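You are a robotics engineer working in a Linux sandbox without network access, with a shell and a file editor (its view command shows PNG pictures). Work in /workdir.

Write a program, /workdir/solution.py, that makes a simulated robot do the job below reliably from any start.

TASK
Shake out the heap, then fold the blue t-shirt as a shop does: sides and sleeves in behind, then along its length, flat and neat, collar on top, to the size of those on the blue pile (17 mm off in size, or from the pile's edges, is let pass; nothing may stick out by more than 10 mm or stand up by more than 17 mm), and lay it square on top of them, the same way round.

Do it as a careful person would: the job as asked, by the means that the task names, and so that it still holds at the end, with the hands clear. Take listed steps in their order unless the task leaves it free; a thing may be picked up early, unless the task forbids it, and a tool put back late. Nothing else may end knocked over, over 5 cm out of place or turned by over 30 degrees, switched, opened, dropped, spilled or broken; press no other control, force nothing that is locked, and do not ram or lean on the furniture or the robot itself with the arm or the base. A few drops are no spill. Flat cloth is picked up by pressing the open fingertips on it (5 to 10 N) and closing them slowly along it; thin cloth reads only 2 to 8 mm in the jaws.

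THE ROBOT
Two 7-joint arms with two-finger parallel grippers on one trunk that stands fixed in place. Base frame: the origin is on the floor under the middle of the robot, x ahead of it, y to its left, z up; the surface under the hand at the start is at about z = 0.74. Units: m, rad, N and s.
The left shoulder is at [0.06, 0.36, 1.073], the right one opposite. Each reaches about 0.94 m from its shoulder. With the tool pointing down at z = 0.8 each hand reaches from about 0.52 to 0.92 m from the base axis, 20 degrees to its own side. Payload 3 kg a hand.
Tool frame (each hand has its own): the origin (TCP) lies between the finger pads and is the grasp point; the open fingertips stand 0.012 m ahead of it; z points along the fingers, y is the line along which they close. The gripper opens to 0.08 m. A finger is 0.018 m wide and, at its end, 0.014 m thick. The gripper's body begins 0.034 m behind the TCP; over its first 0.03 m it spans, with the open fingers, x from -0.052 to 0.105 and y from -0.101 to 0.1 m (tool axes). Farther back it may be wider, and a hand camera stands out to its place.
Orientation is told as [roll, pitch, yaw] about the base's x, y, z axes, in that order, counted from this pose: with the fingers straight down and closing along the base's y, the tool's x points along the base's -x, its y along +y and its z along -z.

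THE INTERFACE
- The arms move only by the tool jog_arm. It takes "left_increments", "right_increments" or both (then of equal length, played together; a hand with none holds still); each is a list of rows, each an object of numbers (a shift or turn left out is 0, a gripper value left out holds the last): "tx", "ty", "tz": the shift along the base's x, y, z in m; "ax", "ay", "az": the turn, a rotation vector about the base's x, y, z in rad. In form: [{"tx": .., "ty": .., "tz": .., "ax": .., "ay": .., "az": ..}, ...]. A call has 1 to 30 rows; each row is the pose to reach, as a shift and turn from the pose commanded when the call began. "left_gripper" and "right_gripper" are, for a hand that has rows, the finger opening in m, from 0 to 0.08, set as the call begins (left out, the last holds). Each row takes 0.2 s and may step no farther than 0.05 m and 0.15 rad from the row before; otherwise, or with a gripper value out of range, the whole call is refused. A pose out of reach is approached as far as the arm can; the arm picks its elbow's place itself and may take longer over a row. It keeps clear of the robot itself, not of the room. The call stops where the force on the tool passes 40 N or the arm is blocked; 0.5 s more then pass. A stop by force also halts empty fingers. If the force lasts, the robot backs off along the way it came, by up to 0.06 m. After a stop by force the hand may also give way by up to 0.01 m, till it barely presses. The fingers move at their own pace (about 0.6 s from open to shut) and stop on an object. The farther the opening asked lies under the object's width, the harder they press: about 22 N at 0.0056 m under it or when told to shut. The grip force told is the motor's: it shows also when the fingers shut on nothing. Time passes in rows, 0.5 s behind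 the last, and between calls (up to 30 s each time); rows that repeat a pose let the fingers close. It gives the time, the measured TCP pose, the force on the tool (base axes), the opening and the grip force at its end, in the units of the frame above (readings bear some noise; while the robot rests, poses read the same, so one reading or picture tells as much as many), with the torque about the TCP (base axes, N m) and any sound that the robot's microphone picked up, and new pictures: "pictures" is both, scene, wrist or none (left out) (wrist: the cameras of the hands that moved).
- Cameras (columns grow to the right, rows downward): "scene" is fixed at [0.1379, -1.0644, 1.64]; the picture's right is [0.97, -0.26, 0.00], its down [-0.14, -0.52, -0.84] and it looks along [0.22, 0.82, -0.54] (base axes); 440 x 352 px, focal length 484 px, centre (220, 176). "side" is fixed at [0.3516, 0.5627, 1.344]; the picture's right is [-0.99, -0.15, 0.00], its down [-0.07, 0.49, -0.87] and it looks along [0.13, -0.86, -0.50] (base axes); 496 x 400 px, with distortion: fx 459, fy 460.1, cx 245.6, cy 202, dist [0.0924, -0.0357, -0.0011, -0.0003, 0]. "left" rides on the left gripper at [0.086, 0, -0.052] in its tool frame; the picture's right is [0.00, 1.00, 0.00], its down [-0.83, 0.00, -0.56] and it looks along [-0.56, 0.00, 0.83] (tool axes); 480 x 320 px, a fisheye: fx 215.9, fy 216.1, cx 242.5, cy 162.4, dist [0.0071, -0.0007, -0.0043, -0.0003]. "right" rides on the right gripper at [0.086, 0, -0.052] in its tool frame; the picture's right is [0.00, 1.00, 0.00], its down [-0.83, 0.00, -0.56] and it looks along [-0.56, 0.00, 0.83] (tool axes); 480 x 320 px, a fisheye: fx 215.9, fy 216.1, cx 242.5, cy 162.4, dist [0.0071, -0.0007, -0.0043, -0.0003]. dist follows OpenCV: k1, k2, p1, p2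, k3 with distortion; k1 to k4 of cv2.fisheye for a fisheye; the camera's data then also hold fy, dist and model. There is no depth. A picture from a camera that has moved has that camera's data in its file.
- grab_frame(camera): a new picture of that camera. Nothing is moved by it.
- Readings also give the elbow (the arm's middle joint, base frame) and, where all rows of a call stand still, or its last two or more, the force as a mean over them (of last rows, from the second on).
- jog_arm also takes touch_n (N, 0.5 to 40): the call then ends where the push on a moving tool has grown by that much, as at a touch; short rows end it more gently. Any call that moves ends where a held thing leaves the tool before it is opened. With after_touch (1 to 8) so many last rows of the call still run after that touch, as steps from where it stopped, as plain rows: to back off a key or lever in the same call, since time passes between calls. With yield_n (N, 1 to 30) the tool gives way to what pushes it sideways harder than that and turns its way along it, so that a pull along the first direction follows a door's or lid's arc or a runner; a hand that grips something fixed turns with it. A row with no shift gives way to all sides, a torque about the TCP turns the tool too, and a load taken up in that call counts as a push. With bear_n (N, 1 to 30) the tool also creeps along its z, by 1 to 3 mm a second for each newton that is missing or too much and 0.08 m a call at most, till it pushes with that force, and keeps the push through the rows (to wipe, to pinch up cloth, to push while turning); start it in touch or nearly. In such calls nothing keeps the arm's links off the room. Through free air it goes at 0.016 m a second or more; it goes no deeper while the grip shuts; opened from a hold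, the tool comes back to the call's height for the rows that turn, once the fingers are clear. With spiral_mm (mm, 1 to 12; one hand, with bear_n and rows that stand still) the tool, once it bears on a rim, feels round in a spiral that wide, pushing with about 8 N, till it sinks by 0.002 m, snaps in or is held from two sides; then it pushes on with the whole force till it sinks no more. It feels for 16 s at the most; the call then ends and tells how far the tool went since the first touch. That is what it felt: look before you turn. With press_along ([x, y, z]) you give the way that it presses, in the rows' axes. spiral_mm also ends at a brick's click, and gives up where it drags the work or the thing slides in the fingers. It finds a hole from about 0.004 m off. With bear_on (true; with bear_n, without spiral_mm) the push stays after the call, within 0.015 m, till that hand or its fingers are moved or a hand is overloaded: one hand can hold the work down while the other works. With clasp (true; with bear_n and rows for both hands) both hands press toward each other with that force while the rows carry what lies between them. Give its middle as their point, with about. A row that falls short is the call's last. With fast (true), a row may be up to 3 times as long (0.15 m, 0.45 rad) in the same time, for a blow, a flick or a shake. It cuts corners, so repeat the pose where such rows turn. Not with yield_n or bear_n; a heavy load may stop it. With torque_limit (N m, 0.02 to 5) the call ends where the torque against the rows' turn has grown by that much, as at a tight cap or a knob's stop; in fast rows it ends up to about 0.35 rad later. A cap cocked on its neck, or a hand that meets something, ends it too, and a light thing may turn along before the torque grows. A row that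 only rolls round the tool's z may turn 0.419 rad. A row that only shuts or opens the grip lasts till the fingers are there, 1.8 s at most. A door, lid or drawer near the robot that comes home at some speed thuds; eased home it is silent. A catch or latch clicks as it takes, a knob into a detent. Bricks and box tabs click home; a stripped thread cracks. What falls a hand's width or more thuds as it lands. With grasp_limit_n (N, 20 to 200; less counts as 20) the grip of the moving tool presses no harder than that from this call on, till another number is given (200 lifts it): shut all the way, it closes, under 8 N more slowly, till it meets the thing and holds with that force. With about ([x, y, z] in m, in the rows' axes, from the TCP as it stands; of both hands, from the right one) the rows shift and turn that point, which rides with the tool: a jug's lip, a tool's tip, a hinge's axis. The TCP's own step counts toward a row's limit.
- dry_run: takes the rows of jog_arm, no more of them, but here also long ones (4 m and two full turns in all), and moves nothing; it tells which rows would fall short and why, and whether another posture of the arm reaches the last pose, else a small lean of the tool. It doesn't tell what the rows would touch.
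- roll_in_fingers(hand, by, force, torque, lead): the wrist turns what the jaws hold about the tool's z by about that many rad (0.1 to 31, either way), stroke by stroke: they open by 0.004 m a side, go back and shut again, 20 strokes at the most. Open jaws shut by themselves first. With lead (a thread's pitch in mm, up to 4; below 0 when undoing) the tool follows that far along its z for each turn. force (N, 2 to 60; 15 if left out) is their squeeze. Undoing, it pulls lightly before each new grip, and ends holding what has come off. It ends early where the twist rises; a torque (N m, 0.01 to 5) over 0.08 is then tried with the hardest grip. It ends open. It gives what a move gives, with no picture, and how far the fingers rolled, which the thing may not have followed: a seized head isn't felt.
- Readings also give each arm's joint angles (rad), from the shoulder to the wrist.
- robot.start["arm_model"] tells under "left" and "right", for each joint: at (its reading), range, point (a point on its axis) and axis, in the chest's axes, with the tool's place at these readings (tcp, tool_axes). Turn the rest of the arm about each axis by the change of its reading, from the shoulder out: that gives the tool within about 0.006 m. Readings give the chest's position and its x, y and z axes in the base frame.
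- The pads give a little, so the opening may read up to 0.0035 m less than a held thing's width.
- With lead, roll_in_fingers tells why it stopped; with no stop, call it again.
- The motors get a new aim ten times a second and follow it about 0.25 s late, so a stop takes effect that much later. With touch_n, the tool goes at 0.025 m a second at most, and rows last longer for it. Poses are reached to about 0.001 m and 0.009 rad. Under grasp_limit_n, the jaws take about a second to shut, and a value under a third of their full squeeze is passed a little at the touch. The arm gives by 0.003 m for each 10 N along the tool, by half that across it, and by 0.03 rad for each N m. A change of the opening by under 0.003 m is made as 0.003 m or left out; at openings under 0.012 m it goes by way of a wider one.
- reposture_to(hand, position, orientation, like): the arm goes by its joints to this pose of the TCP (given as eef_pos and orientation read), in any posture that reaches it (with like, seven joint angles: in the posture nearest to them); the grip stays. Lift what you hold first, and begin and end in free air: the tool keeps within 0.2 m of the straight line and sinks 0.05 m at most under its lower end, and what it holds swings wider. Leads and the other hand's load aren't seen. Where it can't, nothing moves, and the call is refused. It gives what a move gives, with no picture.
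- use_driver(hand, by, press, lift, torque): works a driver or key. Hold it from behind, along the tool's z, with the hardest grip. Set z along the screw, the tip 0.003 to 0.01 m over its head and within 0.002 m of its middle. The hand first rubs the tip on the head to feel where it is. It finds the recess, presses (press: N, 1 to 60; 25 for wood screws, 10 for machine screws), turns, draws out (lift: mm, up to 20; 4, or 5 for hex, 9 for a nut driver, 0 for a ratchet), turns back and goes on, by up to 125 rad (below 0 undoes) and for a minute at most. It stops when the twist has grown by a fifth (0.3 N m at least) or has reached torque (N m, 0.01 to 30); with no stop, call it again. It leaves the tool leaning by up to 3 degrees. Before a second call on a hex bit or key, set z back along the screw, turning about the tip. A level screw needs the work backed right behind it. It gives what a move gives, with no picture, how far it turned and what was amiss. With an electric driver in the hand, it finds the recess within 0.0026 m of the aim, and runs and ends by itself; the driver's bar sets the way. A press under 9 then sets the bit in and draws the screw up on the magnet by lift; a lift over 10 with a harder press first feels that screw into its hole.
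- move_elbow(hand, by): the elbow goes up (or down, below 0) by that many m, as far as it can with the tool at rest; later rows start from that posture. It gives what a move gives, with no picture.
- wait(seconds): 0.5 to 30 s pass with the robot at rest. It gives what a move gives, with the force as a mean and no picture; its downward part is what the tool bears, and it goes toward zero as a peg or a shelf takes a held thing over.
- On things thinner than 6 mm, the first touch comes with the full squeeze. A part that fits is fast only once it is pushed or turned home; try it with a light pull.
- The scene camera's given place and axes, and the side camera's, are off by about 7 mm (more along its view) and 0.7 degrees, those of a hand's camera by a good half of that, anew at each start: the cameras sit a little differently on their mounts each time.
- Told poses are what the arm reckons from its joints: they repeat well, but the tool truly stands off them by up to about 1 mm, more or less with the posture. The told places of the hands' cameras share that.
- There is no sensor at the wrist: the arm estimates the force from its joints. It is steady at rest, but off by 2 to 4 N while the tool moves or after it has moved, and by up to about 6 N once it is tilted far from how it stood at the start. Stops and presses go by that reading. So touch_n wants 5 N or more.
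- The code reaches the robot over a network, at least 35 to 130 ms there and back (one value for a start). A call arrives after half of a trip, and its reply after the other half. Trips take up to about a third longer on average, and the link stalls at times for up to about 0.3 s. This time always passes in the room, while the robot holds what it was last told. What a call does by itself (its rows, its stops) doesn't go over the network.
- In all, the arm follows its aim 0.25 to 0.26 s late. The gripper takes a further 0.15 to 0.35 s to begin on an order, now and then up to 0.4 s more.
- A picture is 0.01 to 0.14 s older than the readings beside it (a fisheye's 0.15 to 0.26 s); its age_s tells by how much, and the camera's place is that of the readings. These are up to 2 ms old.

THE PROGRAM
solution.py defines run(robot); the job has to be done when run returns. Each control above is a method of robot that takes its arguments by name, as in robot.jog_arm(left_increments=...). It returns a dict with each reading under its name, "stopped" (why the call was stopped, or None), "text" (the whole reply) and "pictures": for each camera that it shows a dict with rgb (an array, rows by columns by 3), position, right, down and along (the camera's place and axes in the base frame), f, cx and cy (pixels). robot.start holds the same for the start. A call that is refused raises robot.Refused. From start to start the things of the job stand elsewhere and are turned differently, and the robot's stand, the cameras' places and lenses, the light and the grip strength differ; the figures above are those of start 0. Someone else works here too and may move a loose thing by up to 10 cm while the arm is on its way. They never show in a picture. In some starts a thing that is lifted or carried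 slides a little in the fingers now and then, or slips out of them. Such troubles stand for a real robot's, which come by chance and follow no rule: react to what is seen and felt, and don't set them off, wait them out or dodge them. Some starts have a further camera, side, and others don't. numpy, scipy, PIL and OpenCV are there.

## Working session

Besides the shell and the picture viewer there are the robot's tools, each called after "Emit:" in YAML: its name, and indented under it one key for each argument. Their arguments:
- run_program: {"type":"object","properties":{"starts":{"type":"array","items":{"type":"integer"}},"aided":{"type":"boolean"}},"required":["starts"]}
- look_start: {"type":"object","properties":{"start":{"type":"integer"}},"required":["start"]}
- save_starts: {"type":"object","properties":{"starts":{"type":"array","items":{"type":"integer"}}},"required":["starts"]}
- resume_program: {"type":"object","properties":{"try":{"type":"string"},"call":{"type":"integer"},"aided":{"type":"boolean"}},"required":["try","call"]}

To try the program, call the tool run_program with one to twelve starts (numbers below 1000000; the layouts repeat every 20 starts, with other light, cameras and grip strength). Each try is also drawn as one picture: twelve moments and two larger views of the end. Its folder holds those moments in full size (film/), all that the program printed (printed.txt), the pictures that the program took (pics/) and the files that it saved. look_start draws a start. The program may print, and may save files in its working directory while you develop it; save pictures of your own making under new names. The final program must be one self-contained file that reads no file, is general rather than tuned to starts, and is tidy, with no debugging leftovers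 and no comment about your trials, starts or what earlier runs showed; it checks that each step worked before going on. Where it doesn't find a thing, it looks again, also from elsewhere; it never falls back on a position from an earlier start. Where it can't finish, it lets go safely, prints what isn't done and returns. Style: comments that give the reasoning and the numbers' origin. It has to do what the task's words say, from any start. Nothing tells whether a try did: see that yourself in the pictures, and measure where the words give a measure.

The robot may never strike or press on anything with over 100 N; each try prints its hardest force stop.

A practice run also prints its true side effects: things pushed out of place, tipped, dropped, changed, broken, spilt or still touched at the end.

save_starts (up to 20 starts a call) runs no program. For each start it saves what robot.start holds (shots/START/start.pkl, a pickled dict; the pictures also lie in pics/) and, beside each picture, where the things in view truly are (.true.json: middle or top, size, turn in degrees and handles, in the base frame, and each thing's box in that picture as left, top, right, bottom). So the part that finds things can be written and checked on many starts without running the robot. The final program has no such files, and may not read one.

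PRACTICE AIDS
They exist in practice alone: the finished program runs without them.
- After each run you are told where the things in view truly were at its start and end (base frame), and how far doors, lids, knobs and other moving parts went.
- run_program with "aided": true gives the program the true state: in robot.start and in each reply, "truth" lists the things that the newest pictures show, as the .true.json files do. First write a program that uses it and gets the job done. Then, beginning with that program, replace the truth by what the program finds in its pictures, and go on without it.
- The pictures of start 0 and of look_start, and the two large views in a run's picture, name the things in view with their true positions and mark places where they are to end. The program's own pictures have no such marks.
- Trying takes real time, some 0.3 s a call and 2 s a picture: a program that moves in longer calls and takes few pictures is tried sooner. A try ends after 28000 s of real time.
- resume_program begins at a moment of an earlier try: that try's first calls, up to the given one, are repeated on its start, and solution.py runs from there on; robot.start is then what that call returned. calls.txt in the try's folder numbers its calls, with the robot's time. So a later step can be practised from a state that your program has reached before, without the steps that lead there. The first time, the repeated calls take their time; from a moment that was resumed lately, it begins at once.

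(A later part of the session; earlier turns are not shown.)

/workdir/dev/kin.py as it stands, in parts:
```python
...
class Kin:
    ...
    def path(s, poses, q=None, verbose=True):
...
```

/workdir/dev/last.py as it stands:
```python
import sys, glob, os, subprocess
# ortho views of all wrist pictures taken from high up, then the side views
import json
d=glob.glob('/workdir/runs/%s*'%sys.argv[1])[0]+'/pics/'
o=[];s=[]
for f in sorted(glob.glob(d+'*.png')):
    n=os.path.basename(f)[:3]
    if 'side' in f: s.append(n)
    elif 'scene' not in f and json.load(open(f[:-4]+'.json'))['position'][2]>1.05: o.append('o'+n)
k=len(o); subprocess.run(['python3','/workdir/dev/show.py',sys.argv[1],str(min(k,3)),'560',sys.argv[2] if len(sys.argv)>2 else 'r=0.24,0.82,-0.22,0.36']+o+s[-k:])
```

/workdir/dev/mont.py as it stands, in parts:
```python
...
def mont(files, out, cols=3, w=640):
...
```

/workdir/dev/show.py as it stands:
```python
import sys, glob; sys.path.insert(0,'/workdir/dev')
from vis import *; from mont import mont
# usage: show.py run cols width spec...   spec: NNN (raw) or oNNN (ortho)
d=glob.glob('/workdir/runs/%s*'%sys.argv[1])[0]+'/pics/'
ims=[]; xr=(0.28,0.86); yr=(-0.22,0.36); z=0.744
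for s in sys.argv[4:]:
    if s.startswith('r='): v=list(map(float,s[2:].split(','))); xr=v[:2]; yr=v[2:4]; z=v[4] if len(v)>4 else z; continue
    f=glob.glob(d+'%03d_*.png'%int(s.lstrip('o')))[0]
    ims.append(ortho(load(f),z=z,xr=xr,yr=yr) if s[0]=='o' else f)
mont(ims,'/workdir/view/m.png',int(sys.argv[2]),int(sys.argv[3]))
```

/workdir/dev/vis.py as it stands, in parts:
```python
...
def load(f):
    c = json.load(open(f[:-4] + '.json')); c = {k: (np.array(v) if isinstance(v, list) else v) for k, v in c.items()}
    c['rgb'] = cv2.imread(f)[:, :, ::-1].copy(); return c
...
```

```bash
cd /workdir; for f in e5 e6 e7 e8 e9 e10 e11 e12; do echo "#### $f"; cat dev/$f.py; done; cat dev/mont.py; cat shots/0/pics/000_scene.true.json | head -c 5000; ls shots/0/pics
```

```text
#### e5
def run(robot):
    b = Bot(robot)
    b.snap('left')
    o = b.truth()
    A, C, B, D = [np.array(p[:2]) for p in o['own_corners']]
    u = unit(C - A); v = np.array([u[1], -u[0]])
    H = np.pi / 2
    pinch(b, {'right': (A + 0.015 * u + 0.009 * v, yaw_for('right', v, H)), 'left': (C - 0.015 * u + 0.009 * v, yaw_for('left', v, -H))}, 0.03)
    y0 = 0.07; hw = 0.1415
    def both(x, z, **k): b.move(left=([x, y0 + hw, z], ori(0, 0, -H)), right=([x, y0 - hw, z], ori(0, 0, H)), **k)
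    both(0.45, 1.22)
    shake(b, ['left', 'right'])
    b.snap('left', 'right', 'side')
    both(0.33, 1.16); both(0.71, 0.80, step=0.035); both(0.745, 0.765, step=0.02)
    release(b, ['left', 'right'])
    o = view(b)
    A, C, B, D = [np.array(p[:2]) for p in o['own_corners']]
    u = unit(C - A); mid = (A + C) / 2; v = np.array([-u[1], u[0]])
    for near, far, hem, s in (('right', 'left', C, 1), ('left', 'right', A, -1)):
        tip = max((B, D), key=lambda p: s * (p - mid) @ u)
        w = s * u
        pinch(b, {far: (hem - 0.009 * w + 0.015 * v, yaw_for(far, w, 0)), near: (tip - 0.012 * w - 0.008 * v, yaw_for(near, w, 0))}, 0.03)
        P = {}
        for h in (near, far):
            p = b.pos(h); d = (p[:2] - mid) @ w - 0.006 - 0.092
            end = np.r_[p[:2] - (2 * d + 0.006) * w, TABLE + 0.024]
            P[h] = [(p + (end - p) * (1 - np.cos(t)) / 2 + [0, 0, 0.6 * d * np.sin(t)], b.rot(h)) for t in np.linspace(0, np.pi, 16)[1:]]
        b.play(P, tag='fold')
        b.snap('left', 'right', 'side')
        release(b, ['left', 'right'])
        o = view(b)
#### e6
def run(robot):
    b = Bot(robot)
    b.snap('left')
    H = np.pi / 2
    ends = {'left': np.array([0.445, 0.135, TABLE + 0.028]), 'right': np.array([0.755, 0.032, TABLE + 0.024])}
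    P = {}
    for h in ends:
        p = b.pos(h); d = abs(ends[h][1] - p[1]) / 2
        P[h] = [(p + (ends[h] - p) * (1 - np.cos(t)) / 2 + [0, 0, 0.6 * d * np.sin(t)], b.rot(h)) for t in np.linspace(0, np.pi, 16)[1:]]
    log(robot.dry_run(**{h + '_increments': b.rows(h, P[h]) for h in P})['text'])
    log(b.last['text'])
    b.play(P, tag='fold')
    if np.linalg.norm(b.pos('left') - ends['left']) > 0.01:
        b.note(robot.move_elbow(hand='right', by=0.1))
        b.move(left=(b.pos('left') + ends['left']) / 2 + [0, 0, 0.07], right=(b.pos('right') + ends['right']) / 2 + [0, 0, 0.03], step=0.025)
        b.move(**ends, step=0.025)
    b.snap('left', 'right')
    b.move(left=b.pos('left'), right=b.pos('right'), grip={'left': 0.02, 'right': 0.02})
    b.move(left=b.pos('left') + [0, 0.045, 0.002], right=b.pos('right') + [0, 0.04, 0.002], step=0.012)
    b.move(left=b.pos('left') + [0, 0.0, 0.08], right=b.pos('right') + [0, 0.0, 0.08])
    o = view(b)
    v = np.array([-1.0, 0.03]); yc = 0.072
    pinch(b, {'left': ([0.763, yc + 0.068], -H), 'right': ([0.758, yc - 0.068], H)}, 0.036)
    P = {}
    for h in SIDE:
        p = b.pos(h); end = np.r_[p[:2] + 0.345 * v, TABLE + 0.036]
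        P[h] = [(p + (end - p) * (1 - np.cos(t)) / 2 + [0, 0, 0.11 * np.sin(t)], b.rot(h)) for t in np.linspace(0, np.pi, 21)[1:]]
    b.play(P, tag='length')
    b.snap('left', 'right', 'side')
    b.move(left=b.pos('left'), right=b.pos('right'), grip={'left': 0.02, 'right': 0.02})
    b.move(left=b.pos('left') + [-0.045, 0, 0.002], right=b.pos('right') + [-0.045, 0.0, 0.002], step=0.012)
    b.move(left=b.pos('left') + [0, 0.0, 0.08], right=b.pos('right') + [0, 0.0, 0.08])
    o = view(b)
#### e7
def run(robot):
    b = Bot(robot); H = np.pi / 2
    o = view(b)
    O = np.array([0.769, 0.071]); v = np.array([-0.9985, 0.055]); u = np.array([0.055, 0.9985])
    at = lambda a, c, z: np.r_[O + a * u + c * v, TABLE + z]
    pinch(b, {'left': (at(0.148, 0.016, 0), -0.05), 'right': ([0.455, 0.282], 0.15)}, 0.03, snap=False)
    arc(b, {'left': at(0.047, 0.016, 0.022), 'right': at(-0.003, 0.303, 0.024)}, 0.6)
    sweep(b, np.r_[-0.05 * u, 0])
    o = view(b)
    A = np.array(o['own_corners'][0][:2]); N = np.array(o['neck'][:2]); D = np.array(o['own_corners'][3][:2])
    a = np.arctan2(*(N - A)[::-1]) + np.arctan2(0.157, 0.42); v = np.array([np.cos(a), np.sin(a)]); u = np.array([v[1], -v[0]]); O = A + 0.157 * u
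    log('frame', O, v, u)
    pinch(b, {'right': (at(-0.148, 0.016, 0), 0.05), 'left': (D + [0.035, 0.017], -0.25)}, 0.03, snap=False)
    arc(b, {'right': at(-0.047, 0.016, 0.022), 'left': at(0.003, 0.303, 0.028)}, 0.6)
    sweep(b, np.r_[0.05 * u, 0])
    o = view(b)
    N = np.array(o['neck'][:2]); O = N - 0.42 * v
    pinch(b, {'left': (at(0.072, 0.402, 0), -H), 'right': (at(-0.072, 0.402, 0), H)}, 0.036)
    arc(b, {'left': at(0.072, 0.012, 0.034), 'right': at(-0.072, 0.012, 0.034)}, 0.6, 24)
    sweep(b, np.r_[-0.05 * v, 0])
    o = view(b, x=0.6)
#### e8

def reset(b, h):
    p = b.pos(h); az = np.arctan2(p[1] - 0.36 * SIDE[h], p[0] - 0.06) * -SIDE[h]
    yaw = b.last[h + '_orientation'][2] * -SIDE[h]
    like = [float(az), 0.1, 0.0, 1.7, 0.0, 1.6, float(az - yaw)]
    try: b.note(b.r.reposture_to(hand=h, position=b.last[h + '_eef_pos'], orientation=b.last[h + '_orientation'], like=like), 'reset')
    except b.r.Refused as e: log('REFUSED', e)
def view(b, x=0.55, y=0.07, z=1.22):
    b.move(left=look(b, 'left', x, y + 0.15, z), right=look(b, 'right', x, y - 0.15, z), grip={'left': 0.08, 'right': 0.08}, step=0.1, turn=0.3, opts=dict(fast=True))
    reset(b, 'left'); reset(b, 'right')
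    b.snap('left', 'right', 'side'); return b.truth()
def arc(b, ends, rise, n=16):
    P = {}
    for h, end in ends.items():
        p = b.pos(h); end = np.array(end)
        P[h] = [(p + (end - p) * (1 - np.cos(t)) / 2 + [0, 0, rise * np.linalg.norm(end - p) / 2 * np.sin(t)], b.rot(h)) for t in np.linspace(0, np.pi, n)[1:]]
    b.play(P, tag='arc')
def sweep(b, d, w=0.03, lift=0.008, up=0.05):
    b.move(**{h: b.pos(h) for h in SIDE}, grip={h: w for h in SIDE})
    b.play({h: [(b.pos(h) + np.array(d) * t + [0, 0, lift * min(1, 4 * t)], b.rot(h)) for t in np.linspace(0, 1, 5)[1:]] + [(b.pos(h) + d + [0, 0, up * t], b.rot(h)) for t in (0.5, 1)] for h in SIDE})
def sidefold(b, at, s, sleeve):
    far, near = ('left', 'right') if s > 0 else ('right', 'left')
    b.move(**{far: ([0.55, 0.38 * s, 1.0], ori()), near: ([0.45, 0, 0.9], ori())}, step=0.1, turn=0.3, opts=dict(fast=True))
    b.move(**{near: ([*sleeve[:2], 0.80], ori(0, 0, 0.15 * s))}, grip={near: 0.03})
    p = at(0.148 * s, 0.016, 0)
    b.move(**{far: ([0.72, 0.3 * s, 0.95], ori())}, grip={far: 0.03})
    b.move(**{far: ([p[0], p[1], 0.85], ori())})
    b.move(**{far: [p[0], p[1], 0.759], near: [*sleeve[:2], 0.759]}, step=0.03)
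    b.move(**{h: b.pos(h) for h in SIDE}, hold=2, opts=dict(bear_n=7), tag='bear')
    b.move(**{h: b.pos(h) for h in SIDE}, grip={h: 0 for h in SIDE}, opts=dict(bear_n=7, grasp_limit_n=60), tag='shut')
    arc(b, {far: at(0.047 * s, 0.016, 0.026), near: at(-0.003 * s, 0.303, 0.03)}, 0.6)
    sweep(b, (at(-0.03 * s, 0, 0) - at(0, 0, 0)))
    b.move(**{far: ([0.65, 0.3 * s, 1.0], ori())})
    b.move(**{near: ([0.5, -0.1 * s, 1.0], ori())})
def run(robot):
    b = Bot(robot); H = np.pi / 2
    o = view(b)
    O = np.array([0.769, 0.071]); v = np.array([-0.9985, 0.055]); u = np.array([0.055, 0.9985])
    at = lambda a, c, z: np.r_[O + a * u + c * v, TABLE + z]
    sidefold(b, at, 1, [0.455, 0.282])
    o = view(b)
    A = np.array(o['own_corners'][0][:2]); N = np.array(o['neck'][:2]); D = np.array(o['own_corners'][3][:2])
    a = np.arctan2(*(N - A)[::-1]) + np.arctan2(0.157, 0.42); v = np.array([np.cos(a), np.sin(a)]); u = np.array([v[1], -v[0]]); O = A + 0.157 * u
    log('frame', O, v, u)
    sidefold(b, at, -1, D + [0.035, 0.017])
    o = view(b)
#### e9
def run(robot):
    b = Bot(robot); H = np.pi / 2
    O = np.array([0.776, 0.079]); v = unit([-0.9995, 0.04]); u = np.array([v[1], -v[0]])
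    at = lambda a, c, z: np.r_[O + a * u + c * v, TABLE + z]
    sidefold(b, at, -1, [0.479, -0.113])
    o = view(b)
    N = np.array(o['neck'][:2]); O = N - 0.42 * v
    b.move(left=([0.45, 0.22, 0.95], ori(0, 0, -H)), right=([0.45, -0.05, 0.95], ori(0, 0, H)), step=0.1, turn=0.3, opts=dict(fast=True))
    pinch(b, {'left': (at(0.072, 0.398, 0), -H), 'right': (at(-0.072, 0.398, 0), H)}, 0.036, above=0.024, snap=False)
    arc(b, {'left': at(0.072, 0.0, 0.04), 'right': at(-0.072, 0.0, 0.04)}, 0.6, 24, out=0.2)
    b.snap('left', 'right', 'side')
    sweep(b, np.r_[-0.025 * v, 0])
    o = view(b, x=0.65)
#### e10
def shirt_frame(o):
    A, B = np.array(o['own_corners'][0][:2]), np.array(o['own_corners'][1][:2]); N = np.array(o['neck'][:2])
    O = (A + B) / 2; v = unit(N - O); return O, v, np.array([v[1], -v[0]])
def run(robot):
    b = Bot(robot); H = np.pi / 2
    y0 = 0.07; hw = 0.1415
    def both(x, z, **k): b.move(left=([x, y0 + hw, z], ori(0, 0, -H)), right=([x, y0 - hw, z], ori(0, 0, H)), **k)
    both(0.30, 1.18, hold=5); both(0.66, 0.80, step=0.035); both(0.695, 0.765, step=0.02)
    release(b, ['left', 'right'])
    o = view(b, x=0.52)
    O, v, u = shirt_frame(o)
    at = lambda a, c, z: np.r_[O + a * u + c * v, TABLE + z]
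    for s in (1, -1):
        tip = max((np.array(p[:2]) for p in o['own_corners'][2:]), key=lambda p: s * p[1])
        sidefold(b, at, s, tip - 0.038 * v - 0.014 * s * u)
        o = view(b, x=0.52)
        O = np.array(o['neck'][:2]) - 0.42 * v
#### e11
def run(robot):
    b = Bot(robot); H = np.pi / 2
    b.move(left=([0.42, 0.26, 0.95], ori(0, 0, 0.1)), right=([0.42, -0.12, 0.95], ori(0, 0, 0.0)), step=0.1, turn=0.3, opts=dict(fast=True))
    pinch(b, {'left': ([0.415, 0.272], 0.1), 'right': ([0.388, -0.108], 0.0)}, 0.03, snap=False)
    b.move(left=[0.405, 0.285, 0.785], right=[0.39, -0.115, 0.785], step=0.015)
    b.move(left=[0.395, 0.302, 0.785], right=[0.385, -0.128, 0.785], step=0.008)
    b.move(left=[0.395, 0.305, 0.76], right=[0.385, -0.131, 0.76], step=0.012)
    b.snap('left', 'right')
    release(b, ['left', 'right'])
    peek(b, 'left')
#### e12
def onefold(b, h, p, yaw, d, z):
    b.move(**{h: ([p[0], p[1] + 0.0, 0.93], ori(0, 0, yaw))}, step=0.1, turn=0.3, opts=dict(fast=True))
    pinch(b, {h: (p, yaw)}, 0.03, snap=False)
    arc(b, {h: np.r_[np.array(p) + d, TABLE + z]}, 0.6)
    sweep(b, np.r_[0.025 * unit(d), 0], [h])
    b.move(**{h: b.pos(h) + [0, 0, 0.08]})
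def run(robot):
    b = Bot(robot); H = np.pi / 2
    v = unit([-0.999, 0.03]); u = np.array([v[1], -v[0]])
    onefold(b, 'left', [0.675, 0.230], 0, -0.094 * u, 0.026)
    o = peek(b, 'left')
    tip = np.array(o['own_corners'][2][:2]) - [0.409, 0.306]
    onefold(b, 'left', np.array([0.400, 0.300]) + tip, 0.25, -0.218 * u, 0.03)
    o = peek(b, 'right')
    tip = np.array(o['own_corners'][3][:2]) - [0.392, -0.134]
    onefold(b, 'right', np.array([0.392, -0.130]) + tip, -0.4, 0.232 * u, 0.036)
    o = peek(b, 'right')
import sys, cv2, numpy as np, os
def mont(files, out, cols=3, w=640):
    ims = []
    for f in files:
        im = cv2.imread(f) if isinstance(f, str) else f
        im = cv2.resize(im, (w, int(im.shape[0] * w / im.shape[1])), interpolation=cv2.INTER_CUBIC if im.shape[1] < w else cv2.INTER_AREA)
        if isinstance(f, str): cv2.putText(im, os.path.basename(f)[:-4], (3, 14), 0, 0.5, (0, 255, 255), 1)
        ims.append(im)
    rows = []
    for i in range(0, len(ims), cols):
        r = ims[i:i + cols]; h = max(a.shape[0] for a in r)
        r = [np.pad(a, ((0, h - a.shape[0]), (0, 0), (0, 0))) for a in r]; r += [np.zeros((h, w, 3), np.uint8)] * (cols - len(r))
        rows.append(np.hstack(r))
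    cv2.imwrite(out, np.vstack(rows))
if __name__ == '__main__':
    mont(sys.argv[3:], '/workdir/view/m.png', int(sys.argv[1]), int(sys.argv[2]))
{"time_s": 0.0, "things": [{"name": "blue t-shirt", "centre": [0.42, -0.087, 0.774], "corners": [[0.328, -0.045, 0.762], [0.409, -0.18, 0.75], [0.512, -0.125, 0.786], [0.412, 0.031, 0.75]], "top_z": 0.854, "own_corners": [[0.409, -0.12, 0.741], [0.398, -0.063, 0.742], [0.411, 0.026, 0.741], [0.463, -0.14, 0.741]], "lies_open": 0.18, "neck": [0.415, -0.062, 0.797], "box": [191, 215, 265, 270]}, {"name": "folded blue t-shirt", "centre": [0.438, -0.314, 0.771], "size": [0.189, 0.229, 0.021], "yaw": -75.0, "tilt": 0, "foot_top_z": [0.761, 0.782], "box": [206, 263, 314, 344]}, {"name": "icing bottle", "centre": [0.548, -0.59, 0.791], "size": [0.044, 0.044, 0.102], "yaw": -90.0, "tilt": 0, "foot_top_z": [0.74, 0.842]}, {"name": "icing bottle", "centre": [0.468, -0.59, 0.791], "size": [0.044, 0.044, 0.102], "yaw": -90.0, "tilt": 0, "foot_top_z": [0.74, 0.842]}, {"name": "folded blue t-shirt", "centre": [0.448, -0.302, 0.75], "size": [0.189, 0.229, 0.021], "yaw": -77.0, "tilt": 0, "foot_top_z": [0.738, 0.762], "box": [210, 305, 313, 346]}, {"name": "icing bottle", "centre": [0.388, -0.59, 0.791], "size": [0.044, 0.044, 0.102], "yaw": -90.0, "tilt": 0, "foot_top_z": [0.74, 0.842]}, {"name": "grass nozzle", "centre": [0.498, -0.66, 0.756], "size": [0.026, 0.026, 0.033], "yaw": -90.0, "tilt": 0, "foot_top_z": [0.74, 0.773]}, {"name": "star nozzle", "centre": [0.438, -0.66, 0.759], "size": [0.026, 0.026, 0.038], "yaw": -90.0, "tilt": 0, "foot_top_z": [0.74, 0.778]}, {"name": "washing basket", "centre": [0.773, -0.37, 0.777], "size": [0.25, 0.21, 0.075], "yaw": -90.0, "tilt": 0, "foot_top_z": [0.74, 0.815], "box": [337, 238, 440, 347]}, {"name":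 "round nozzle", "centre": [0.378, -0.66, 0.758], "size": [0.026, 0.026, 0.036], "yaw": -90.0, "tilt": 0, "foot_top_z": [0.74, 0.776]}]}000_left.json
000_left.png
000_left.true.json
000_right.json
000_right.png
000_right.true.json
000_scene.json
000_scene.png
000_scene.true.json
000_side.json
000_side.png
000_side.true.json
```

View /workdir/start0/pics/000_scene.png

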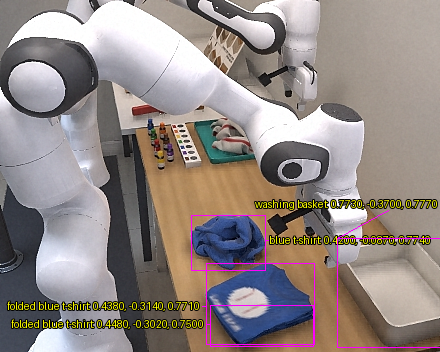

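```bash
cd /workdir; for r in 004_start0 005 010 014 015 016 017 018; do echo $r; ls runs/$r*/pics/*.png | xargs -n1 basename | tr '\n' ' '; echo; done; cat dev/e3.py dev/e4.py; python3 dev/last.py 015
```

```text
004_start0
000_left.png 000_right.png 000_scene.png 000_side.png 008_right.png 011_right.png 014_right.png 017_scene.png 018_side.png 023_left.png 025_left.png 028_left.png 
005
024_left.png 025_left.png 030_left.png 035_left.png 036_right.png 037_side.png 041_side.png 046_left.png 047_side.png 
010
109_side.png 114_left.png 115_right.png 116_side.png 135_left.png 136_right.png 137_side.png 156_left.png 157_right.png 158_side.png 
014
113_side.png 124_left.png 125_right.png 130_left.png 131_side.png 
015
132_side.png 146_left.png 147_side.png 160_right.png 161_side.png 173_right.png 174_side.png 
016
175_side.png 181_left.png 182_right.png 184_left.png 185_right.png 187_left.png 188_right.png 189_scene.png 191_left.png 192_right.png 193_scene.png 195_left.png 196_right.png 197_scene.png 202_right.png 203_side.png 204_scene.png 
017
207_scene.png 212_left.png 213_right.png 215_left.png 216_right.png 219_left.png 220_right.png 221_scene.png 223_left.png 224_right.png 225_side.png 227_left.png 228_right.png 229_side.png 234_right.png 235_side.png 236_scene.png 
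018
231_side.png 235_left.png 236_right.png 239_right.png 240_side.png 241_scene.png 243_left.png 
def run(robot):
    b = Bot(robot)
    b.snap('left')
    o = b.truth()
    pts = np.array(o['own_corners']); g = pts[np.argmin(pts[:, 2])] + [0, 0, 0.015]
    b.move(left=g + [0, 0.12, 0])
    b.move(left=g + [0, -0.005, 0])
    b.move(left=b.pos('left'), grip={'left': 0})
    b.snap('left')
    b.move(left=([0.42, 0.25, 1.15], ori(-0.5,0,0)), right=([0.42, -0.15, 1.15], ori(0.5,0,0)))
    b.move(left=[0.42, 0.28, 1.15], right=[0.42, -0.18, 1.15], step=0.01, opts=dict(touch_n=6))
    shake(b, ['left', 'right'])
    b.snap('left', 'right', 'side')
    yl, yr = b.pos('left')[1], b.pos('right')[1]
    b.move(left=[0.40, yl, 1.04], right=[0.40, yr, 1.04])
    b.move(left=[0.72, yl, 0.78], right=[0.72, yr, 0.78], step=0.04)
    b.snap('side')
    b.move(left=b.pos('left'), right=b.pos('right'), grip={'left': 0.05, 'right': 0.05})
    b.move(left=b.pos('left') + [0, 0.03, 0.08], right=b.pos('right') + [0, -0.03, 0.08])
    b.move(left=look(b, 'left', 0.5, 0.1), right=([0.55, -0.35, 1.05], ori()))
    b.snap('left', 'side')
def unit(v): v = np.array(v, float); return v / np.linalg.norm(v)
def run(robot):
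    b = Bot(robot)
    b.snap('left')
    o = b.truth()
    A, C, B, D = [np.array(p[:2]) for p in o['own_corners']]; N = np.array(o['neck'][:2])
    u = unit(N - D); v = np.array([u[1], -u[0]])
    w = unit(N - B)
    pinch(b, {'right': (D + 0.012 * u + 0.015 * v, yaw_for('right', u)), 'left': (B + 0.012 * w, yaw_for('left', w))})
    b.move(left=b.pos('left') + [0, 0, 0.05], right=b.pos('right') + [0, 0, 0.05])
    b.snap('left', 'right')
    b.move(left=([0.45, 0.27, 1.2], ori(0,0,0)), right=([0.45, -0.15, 1.2], ori(0,0,0)))
    b.move(left=[0.45, 0.30, 1.2], right=[0.45, -0.18, 1.2], step=0.01, opts=dict(touch_n=6))
    shake(b, ['left', 'right'])
    b.snap('left', 'right', 'side')
    yl, yr = b.pos('left')[1], b.pos('right')[1]
    b.move(left=[0.33, yl, 1.05], right=[0.33, yr, 1.05])
    b.move(left=[0.68, yl, 0.77], right=[0.68, yr, 0.77], step=0.04)
    b.snap('side')
    b.move(left=b.pos('left'), right=b.pos('right'), grip={'left': 0.05, 'right': 0.05})
    b.move(left=b.pos('left') + [0, 0.0, 0.08], right=b.pos('right') + [0, -0.0, 0.08])
    b.move(left=look(b, 'left', 0.5, 0.06, 1.2), right=([0.55, -0.35, 1.05], ori()), grip={'left': 0.08})
    b.snap('left', 'side')
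```

View /workdir/view/m.png

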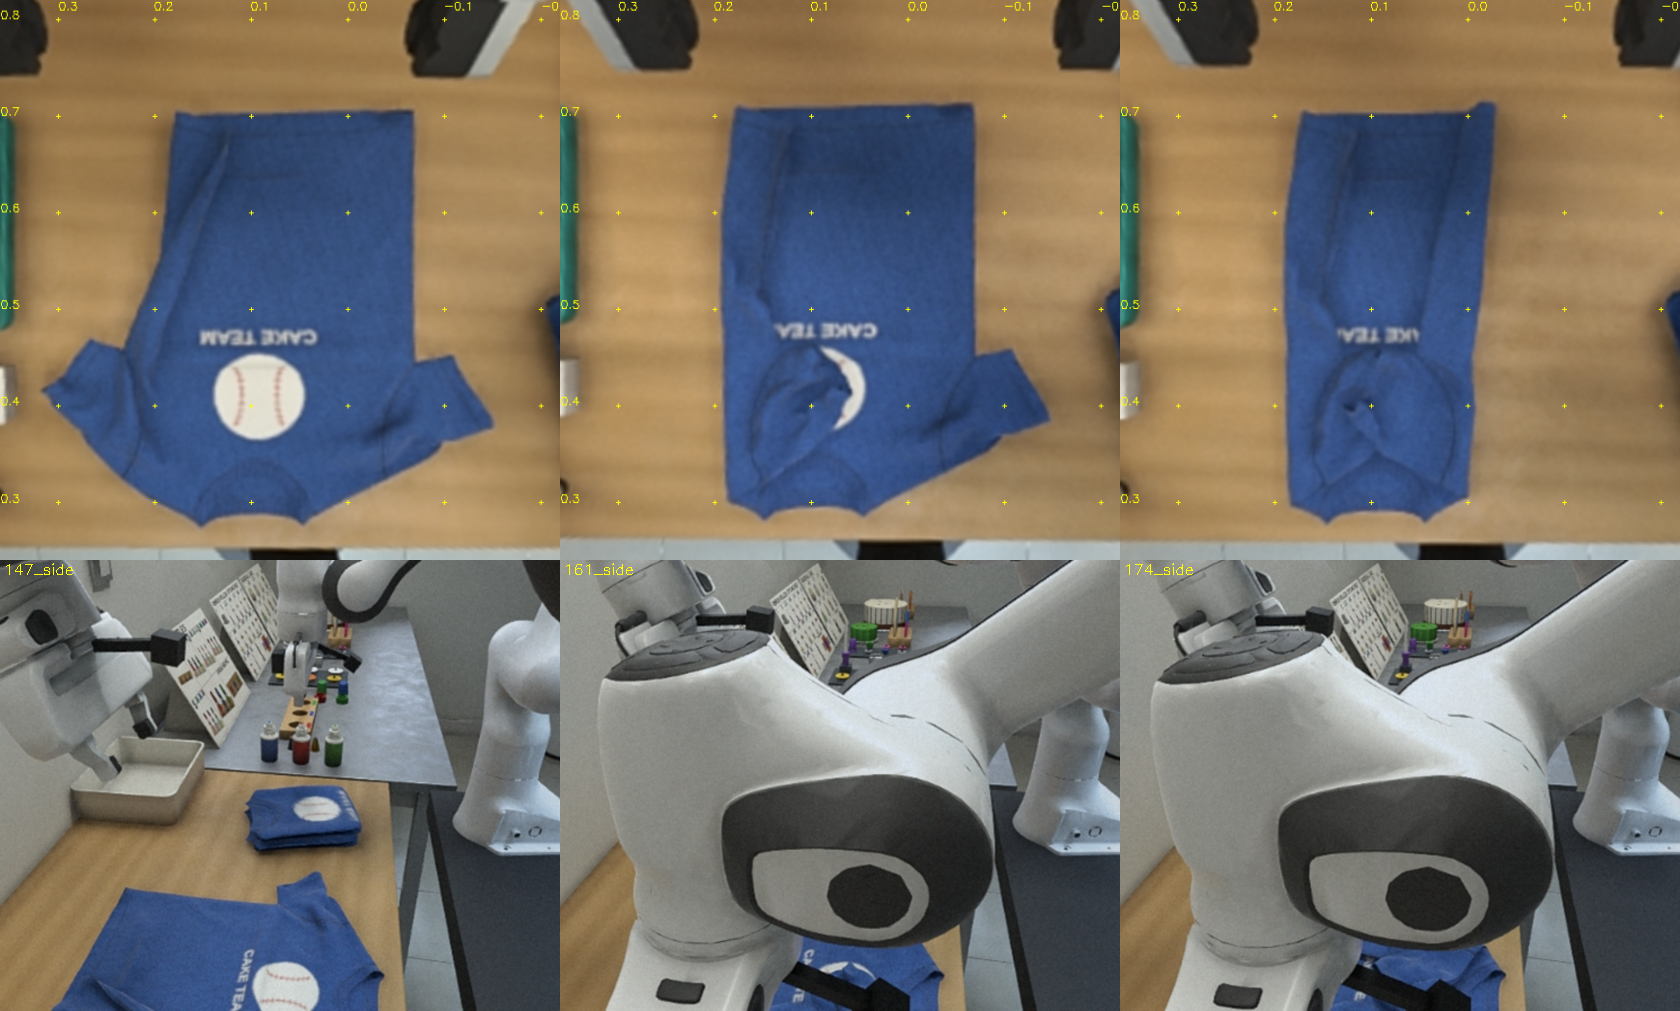

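```bash
cd /workdir; python3 - <<'E'
import json,glob,pickle,numpy as np,sys
sys.path.insert(0,'dev')
from mont import mont
for s in range(20):
    T={}
    for f in glob.glob(f'shots/{s}/pics/*.true.json'):
        for o in json.load(open(f))['things']:
            T[(o['name'],tuple(o.get('centre',[0])))]=o
    S=pickle.load(open(f'shots/{s}/start.pkl','rb'))
    P=sorted([o for o in T.values() if o['name'].startswith('folded')],key=lambda o:-o['centre'][2])
    B=[o for o in T.values() if 'basket' in o['name']]; H=[o for o in T.values() if o['name']=='blue t-shirt']
    print(s,'pile',P[0]['centre'][:2],P[0]['yaw']+90,P[0]['size'],'bask',B and B[0]['centre'][:2],'heap',H[0]['centre'][:2],'L',np.round(S['left_eef_pos'],2),'R',np.round(S['right_eef_pos'],2))
mont([f'shots/{s}/pics/000_right.png' for s in range(20)],'view/m.png',5,320)
print({k:(v if k!='rgb' else v.shape) for k,v in S['pictures']['right'].items()})
E
```

```text
0 pile [0.438, -0.314] 15.0 [0.189, 0.229, 0.021] bask [0.773, -0.37] heap [0.42, -0.087] L [0.66 0.11 1.08] R [ 0.51 -0.42  1.02]
1 pile [0.46, -0.351] 0.0 [0.189, 0.229, 0.021] bask [0.785, -0.333] heap [0.464, -0.082] L [0.61 0.16 1.07] R [ 0.53 -0.36  1.11]
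2 pile [0.445, -0.357] 12.0 [0.189, 0.229, 0.021] bask [0.737, -0.358] heap [0.414, -0.082] L [0.62 0.14 1.07] R [ 0.53 -0.41  1.03]
3 pile [0.572, -0.302] -12.0 [0.189, 0.229, 0.021] bask [0.859, -0.371] heap [0.512, -0.063] L [0.63 0.17 1.07] R [ 0.58 -0.31  1.04]
4 pile [0.457, -0.334] 32.0 [0.189, 0.229, 0.021] bask [0.768, -0.348] heap [0.412, -0.063] L [0.52 0.19 1.1 ] R [ 0.55 -0.37  1.04]
5 pile [0.421, -0.369] 10.0 [0.189, 0.229, 0.021] bask [0.757, -0.34] heap [0.418, -0.068] L [0.41 0.06 1.1 ] R [ 0.57 -0.32  1.1 ]
6 pile [0.424, -0.343] -19.0 [0.189, 0.229, 0.021] bask [0.755, -0.323] heap [0.42, -0.087] L [0.65 0.15 1.08] R [ 0.58 -0.36  1.1 ]
7 pile [0.486, -0.447] -6.0 [0.189, 0.229, 0.021] bask [] heap [0.42, -0.187] L [ 0.54 -0.04  1.04] R [ 0.37 -0.42  1.05]
8 pile [0.499, -0.373] -1.0 [0.189, 0.229, 0.021] bask [0.803, -0.325] heap [0.47, -0.087] L [0.52 0.16 1.01] R [ 0.48 -0.34  1.03]
9 pile [0.491, -0.343] -3.0 [0.189, 0.229, 0.021] bask [0.762, -0.326] heap [0.412, -0.063] L [0.67 0.11 1.07] R [ 0.5  -0.34  1.09]
10 pile [0.559, -0.343] -15.0 [0.189, 0.229, 0.021] bask [0.866, -0.363] heap [0.52, -0.087] L [0.41 0.06 1.08] R [ 0.58 -0.35  1.05]
11 pile [0.458, -0.377] 7.0 [0.189, 0.229, 0.021] bask [0.737, -0.354] heap [0.414, -0.082] L [0.53 0.15 1.04] R [ 0.56 -0.3   1.07]
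12 pile [0.442, -0.326] 7.0 [0.189, 0.229, 0.021] bask [0.734, -0.351] heap [0.412, -0.063] L [0.65 0.11 1.05] R [ 0.44 -0.29  1.08]
13 pile [0.494, -0.414] -6.0 [0.189, 0.229, 0.021] bask [] heap [0.47, -0.187] L [ 0.64 -0.02  1.01] R [ 0.41 -0.43  1.06]
14 pile [0.397, -0.323] 2.0 [0.189, 0.229, 0.021] bask [0.729, -0.345] heap [0.414, -0.082] L [0.41 0.05 1.07] R [ 0.54 -0.44  1.11]
15 pile [0.416, -0.359] -9.0 [0.189, 0.229, 0.021] bask [0.729, -0.342] heap [0.412, -0.063] L [0.56 0.2  1.06] R [ 0.56 -0.39  1.  ]
16 pile [0.449, -0.333] 18.0 [0.189, 0.229, 0.021] bask [0.748, -0.315] heap [0.42, -0.087] L [0.53 0.14 1.01] R [ 0.51 -0.41  1.03]
17 pile [0.431, -0.338] 6.0 [0.189, 0.229, 0.021] bask [0.736, -0.333] heap [0.414, -0.082] L [0.5  0.15 1.05] R [ 0.6  -0.36  1.11]
18 pile [0.418, -0.337] 12.0 [0.189, 0.229, 0.021] bask [0.727, -0.36] heap [0.412, -0.063] L [0.51 0.1  1.1 ] R [ 0.46 -0.35  1.06]
19 pile [0.458, -0.409] -14.0 [0.189, 0.229, 0.021] bask [0.744, -0.462] heap [0.42, -0.187] L [ 0.41 -0.04  1.08] R [ 0.42 -0.4   1.01]
{'position': array([ 0.3336, -0.4025,  1.0664]), 'right': array([-6.e-04,  1.e+00,  1.e-03]), 'down': array([ 0.827 , -0.    ,  0.5621]), 'along': array([ 0.5621,  0.0011, -0.827 ]), 'f': 215.9, 'cx': 242.5, 'cy': 162.4, 'fy': 216.1, 'dist': array([ 0.0071, -0.0007, -0.0043, -0.0003]), 'model': 'fisheye', 'age_s': 0.248, 'rgb': (320, 480, 3)}
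```

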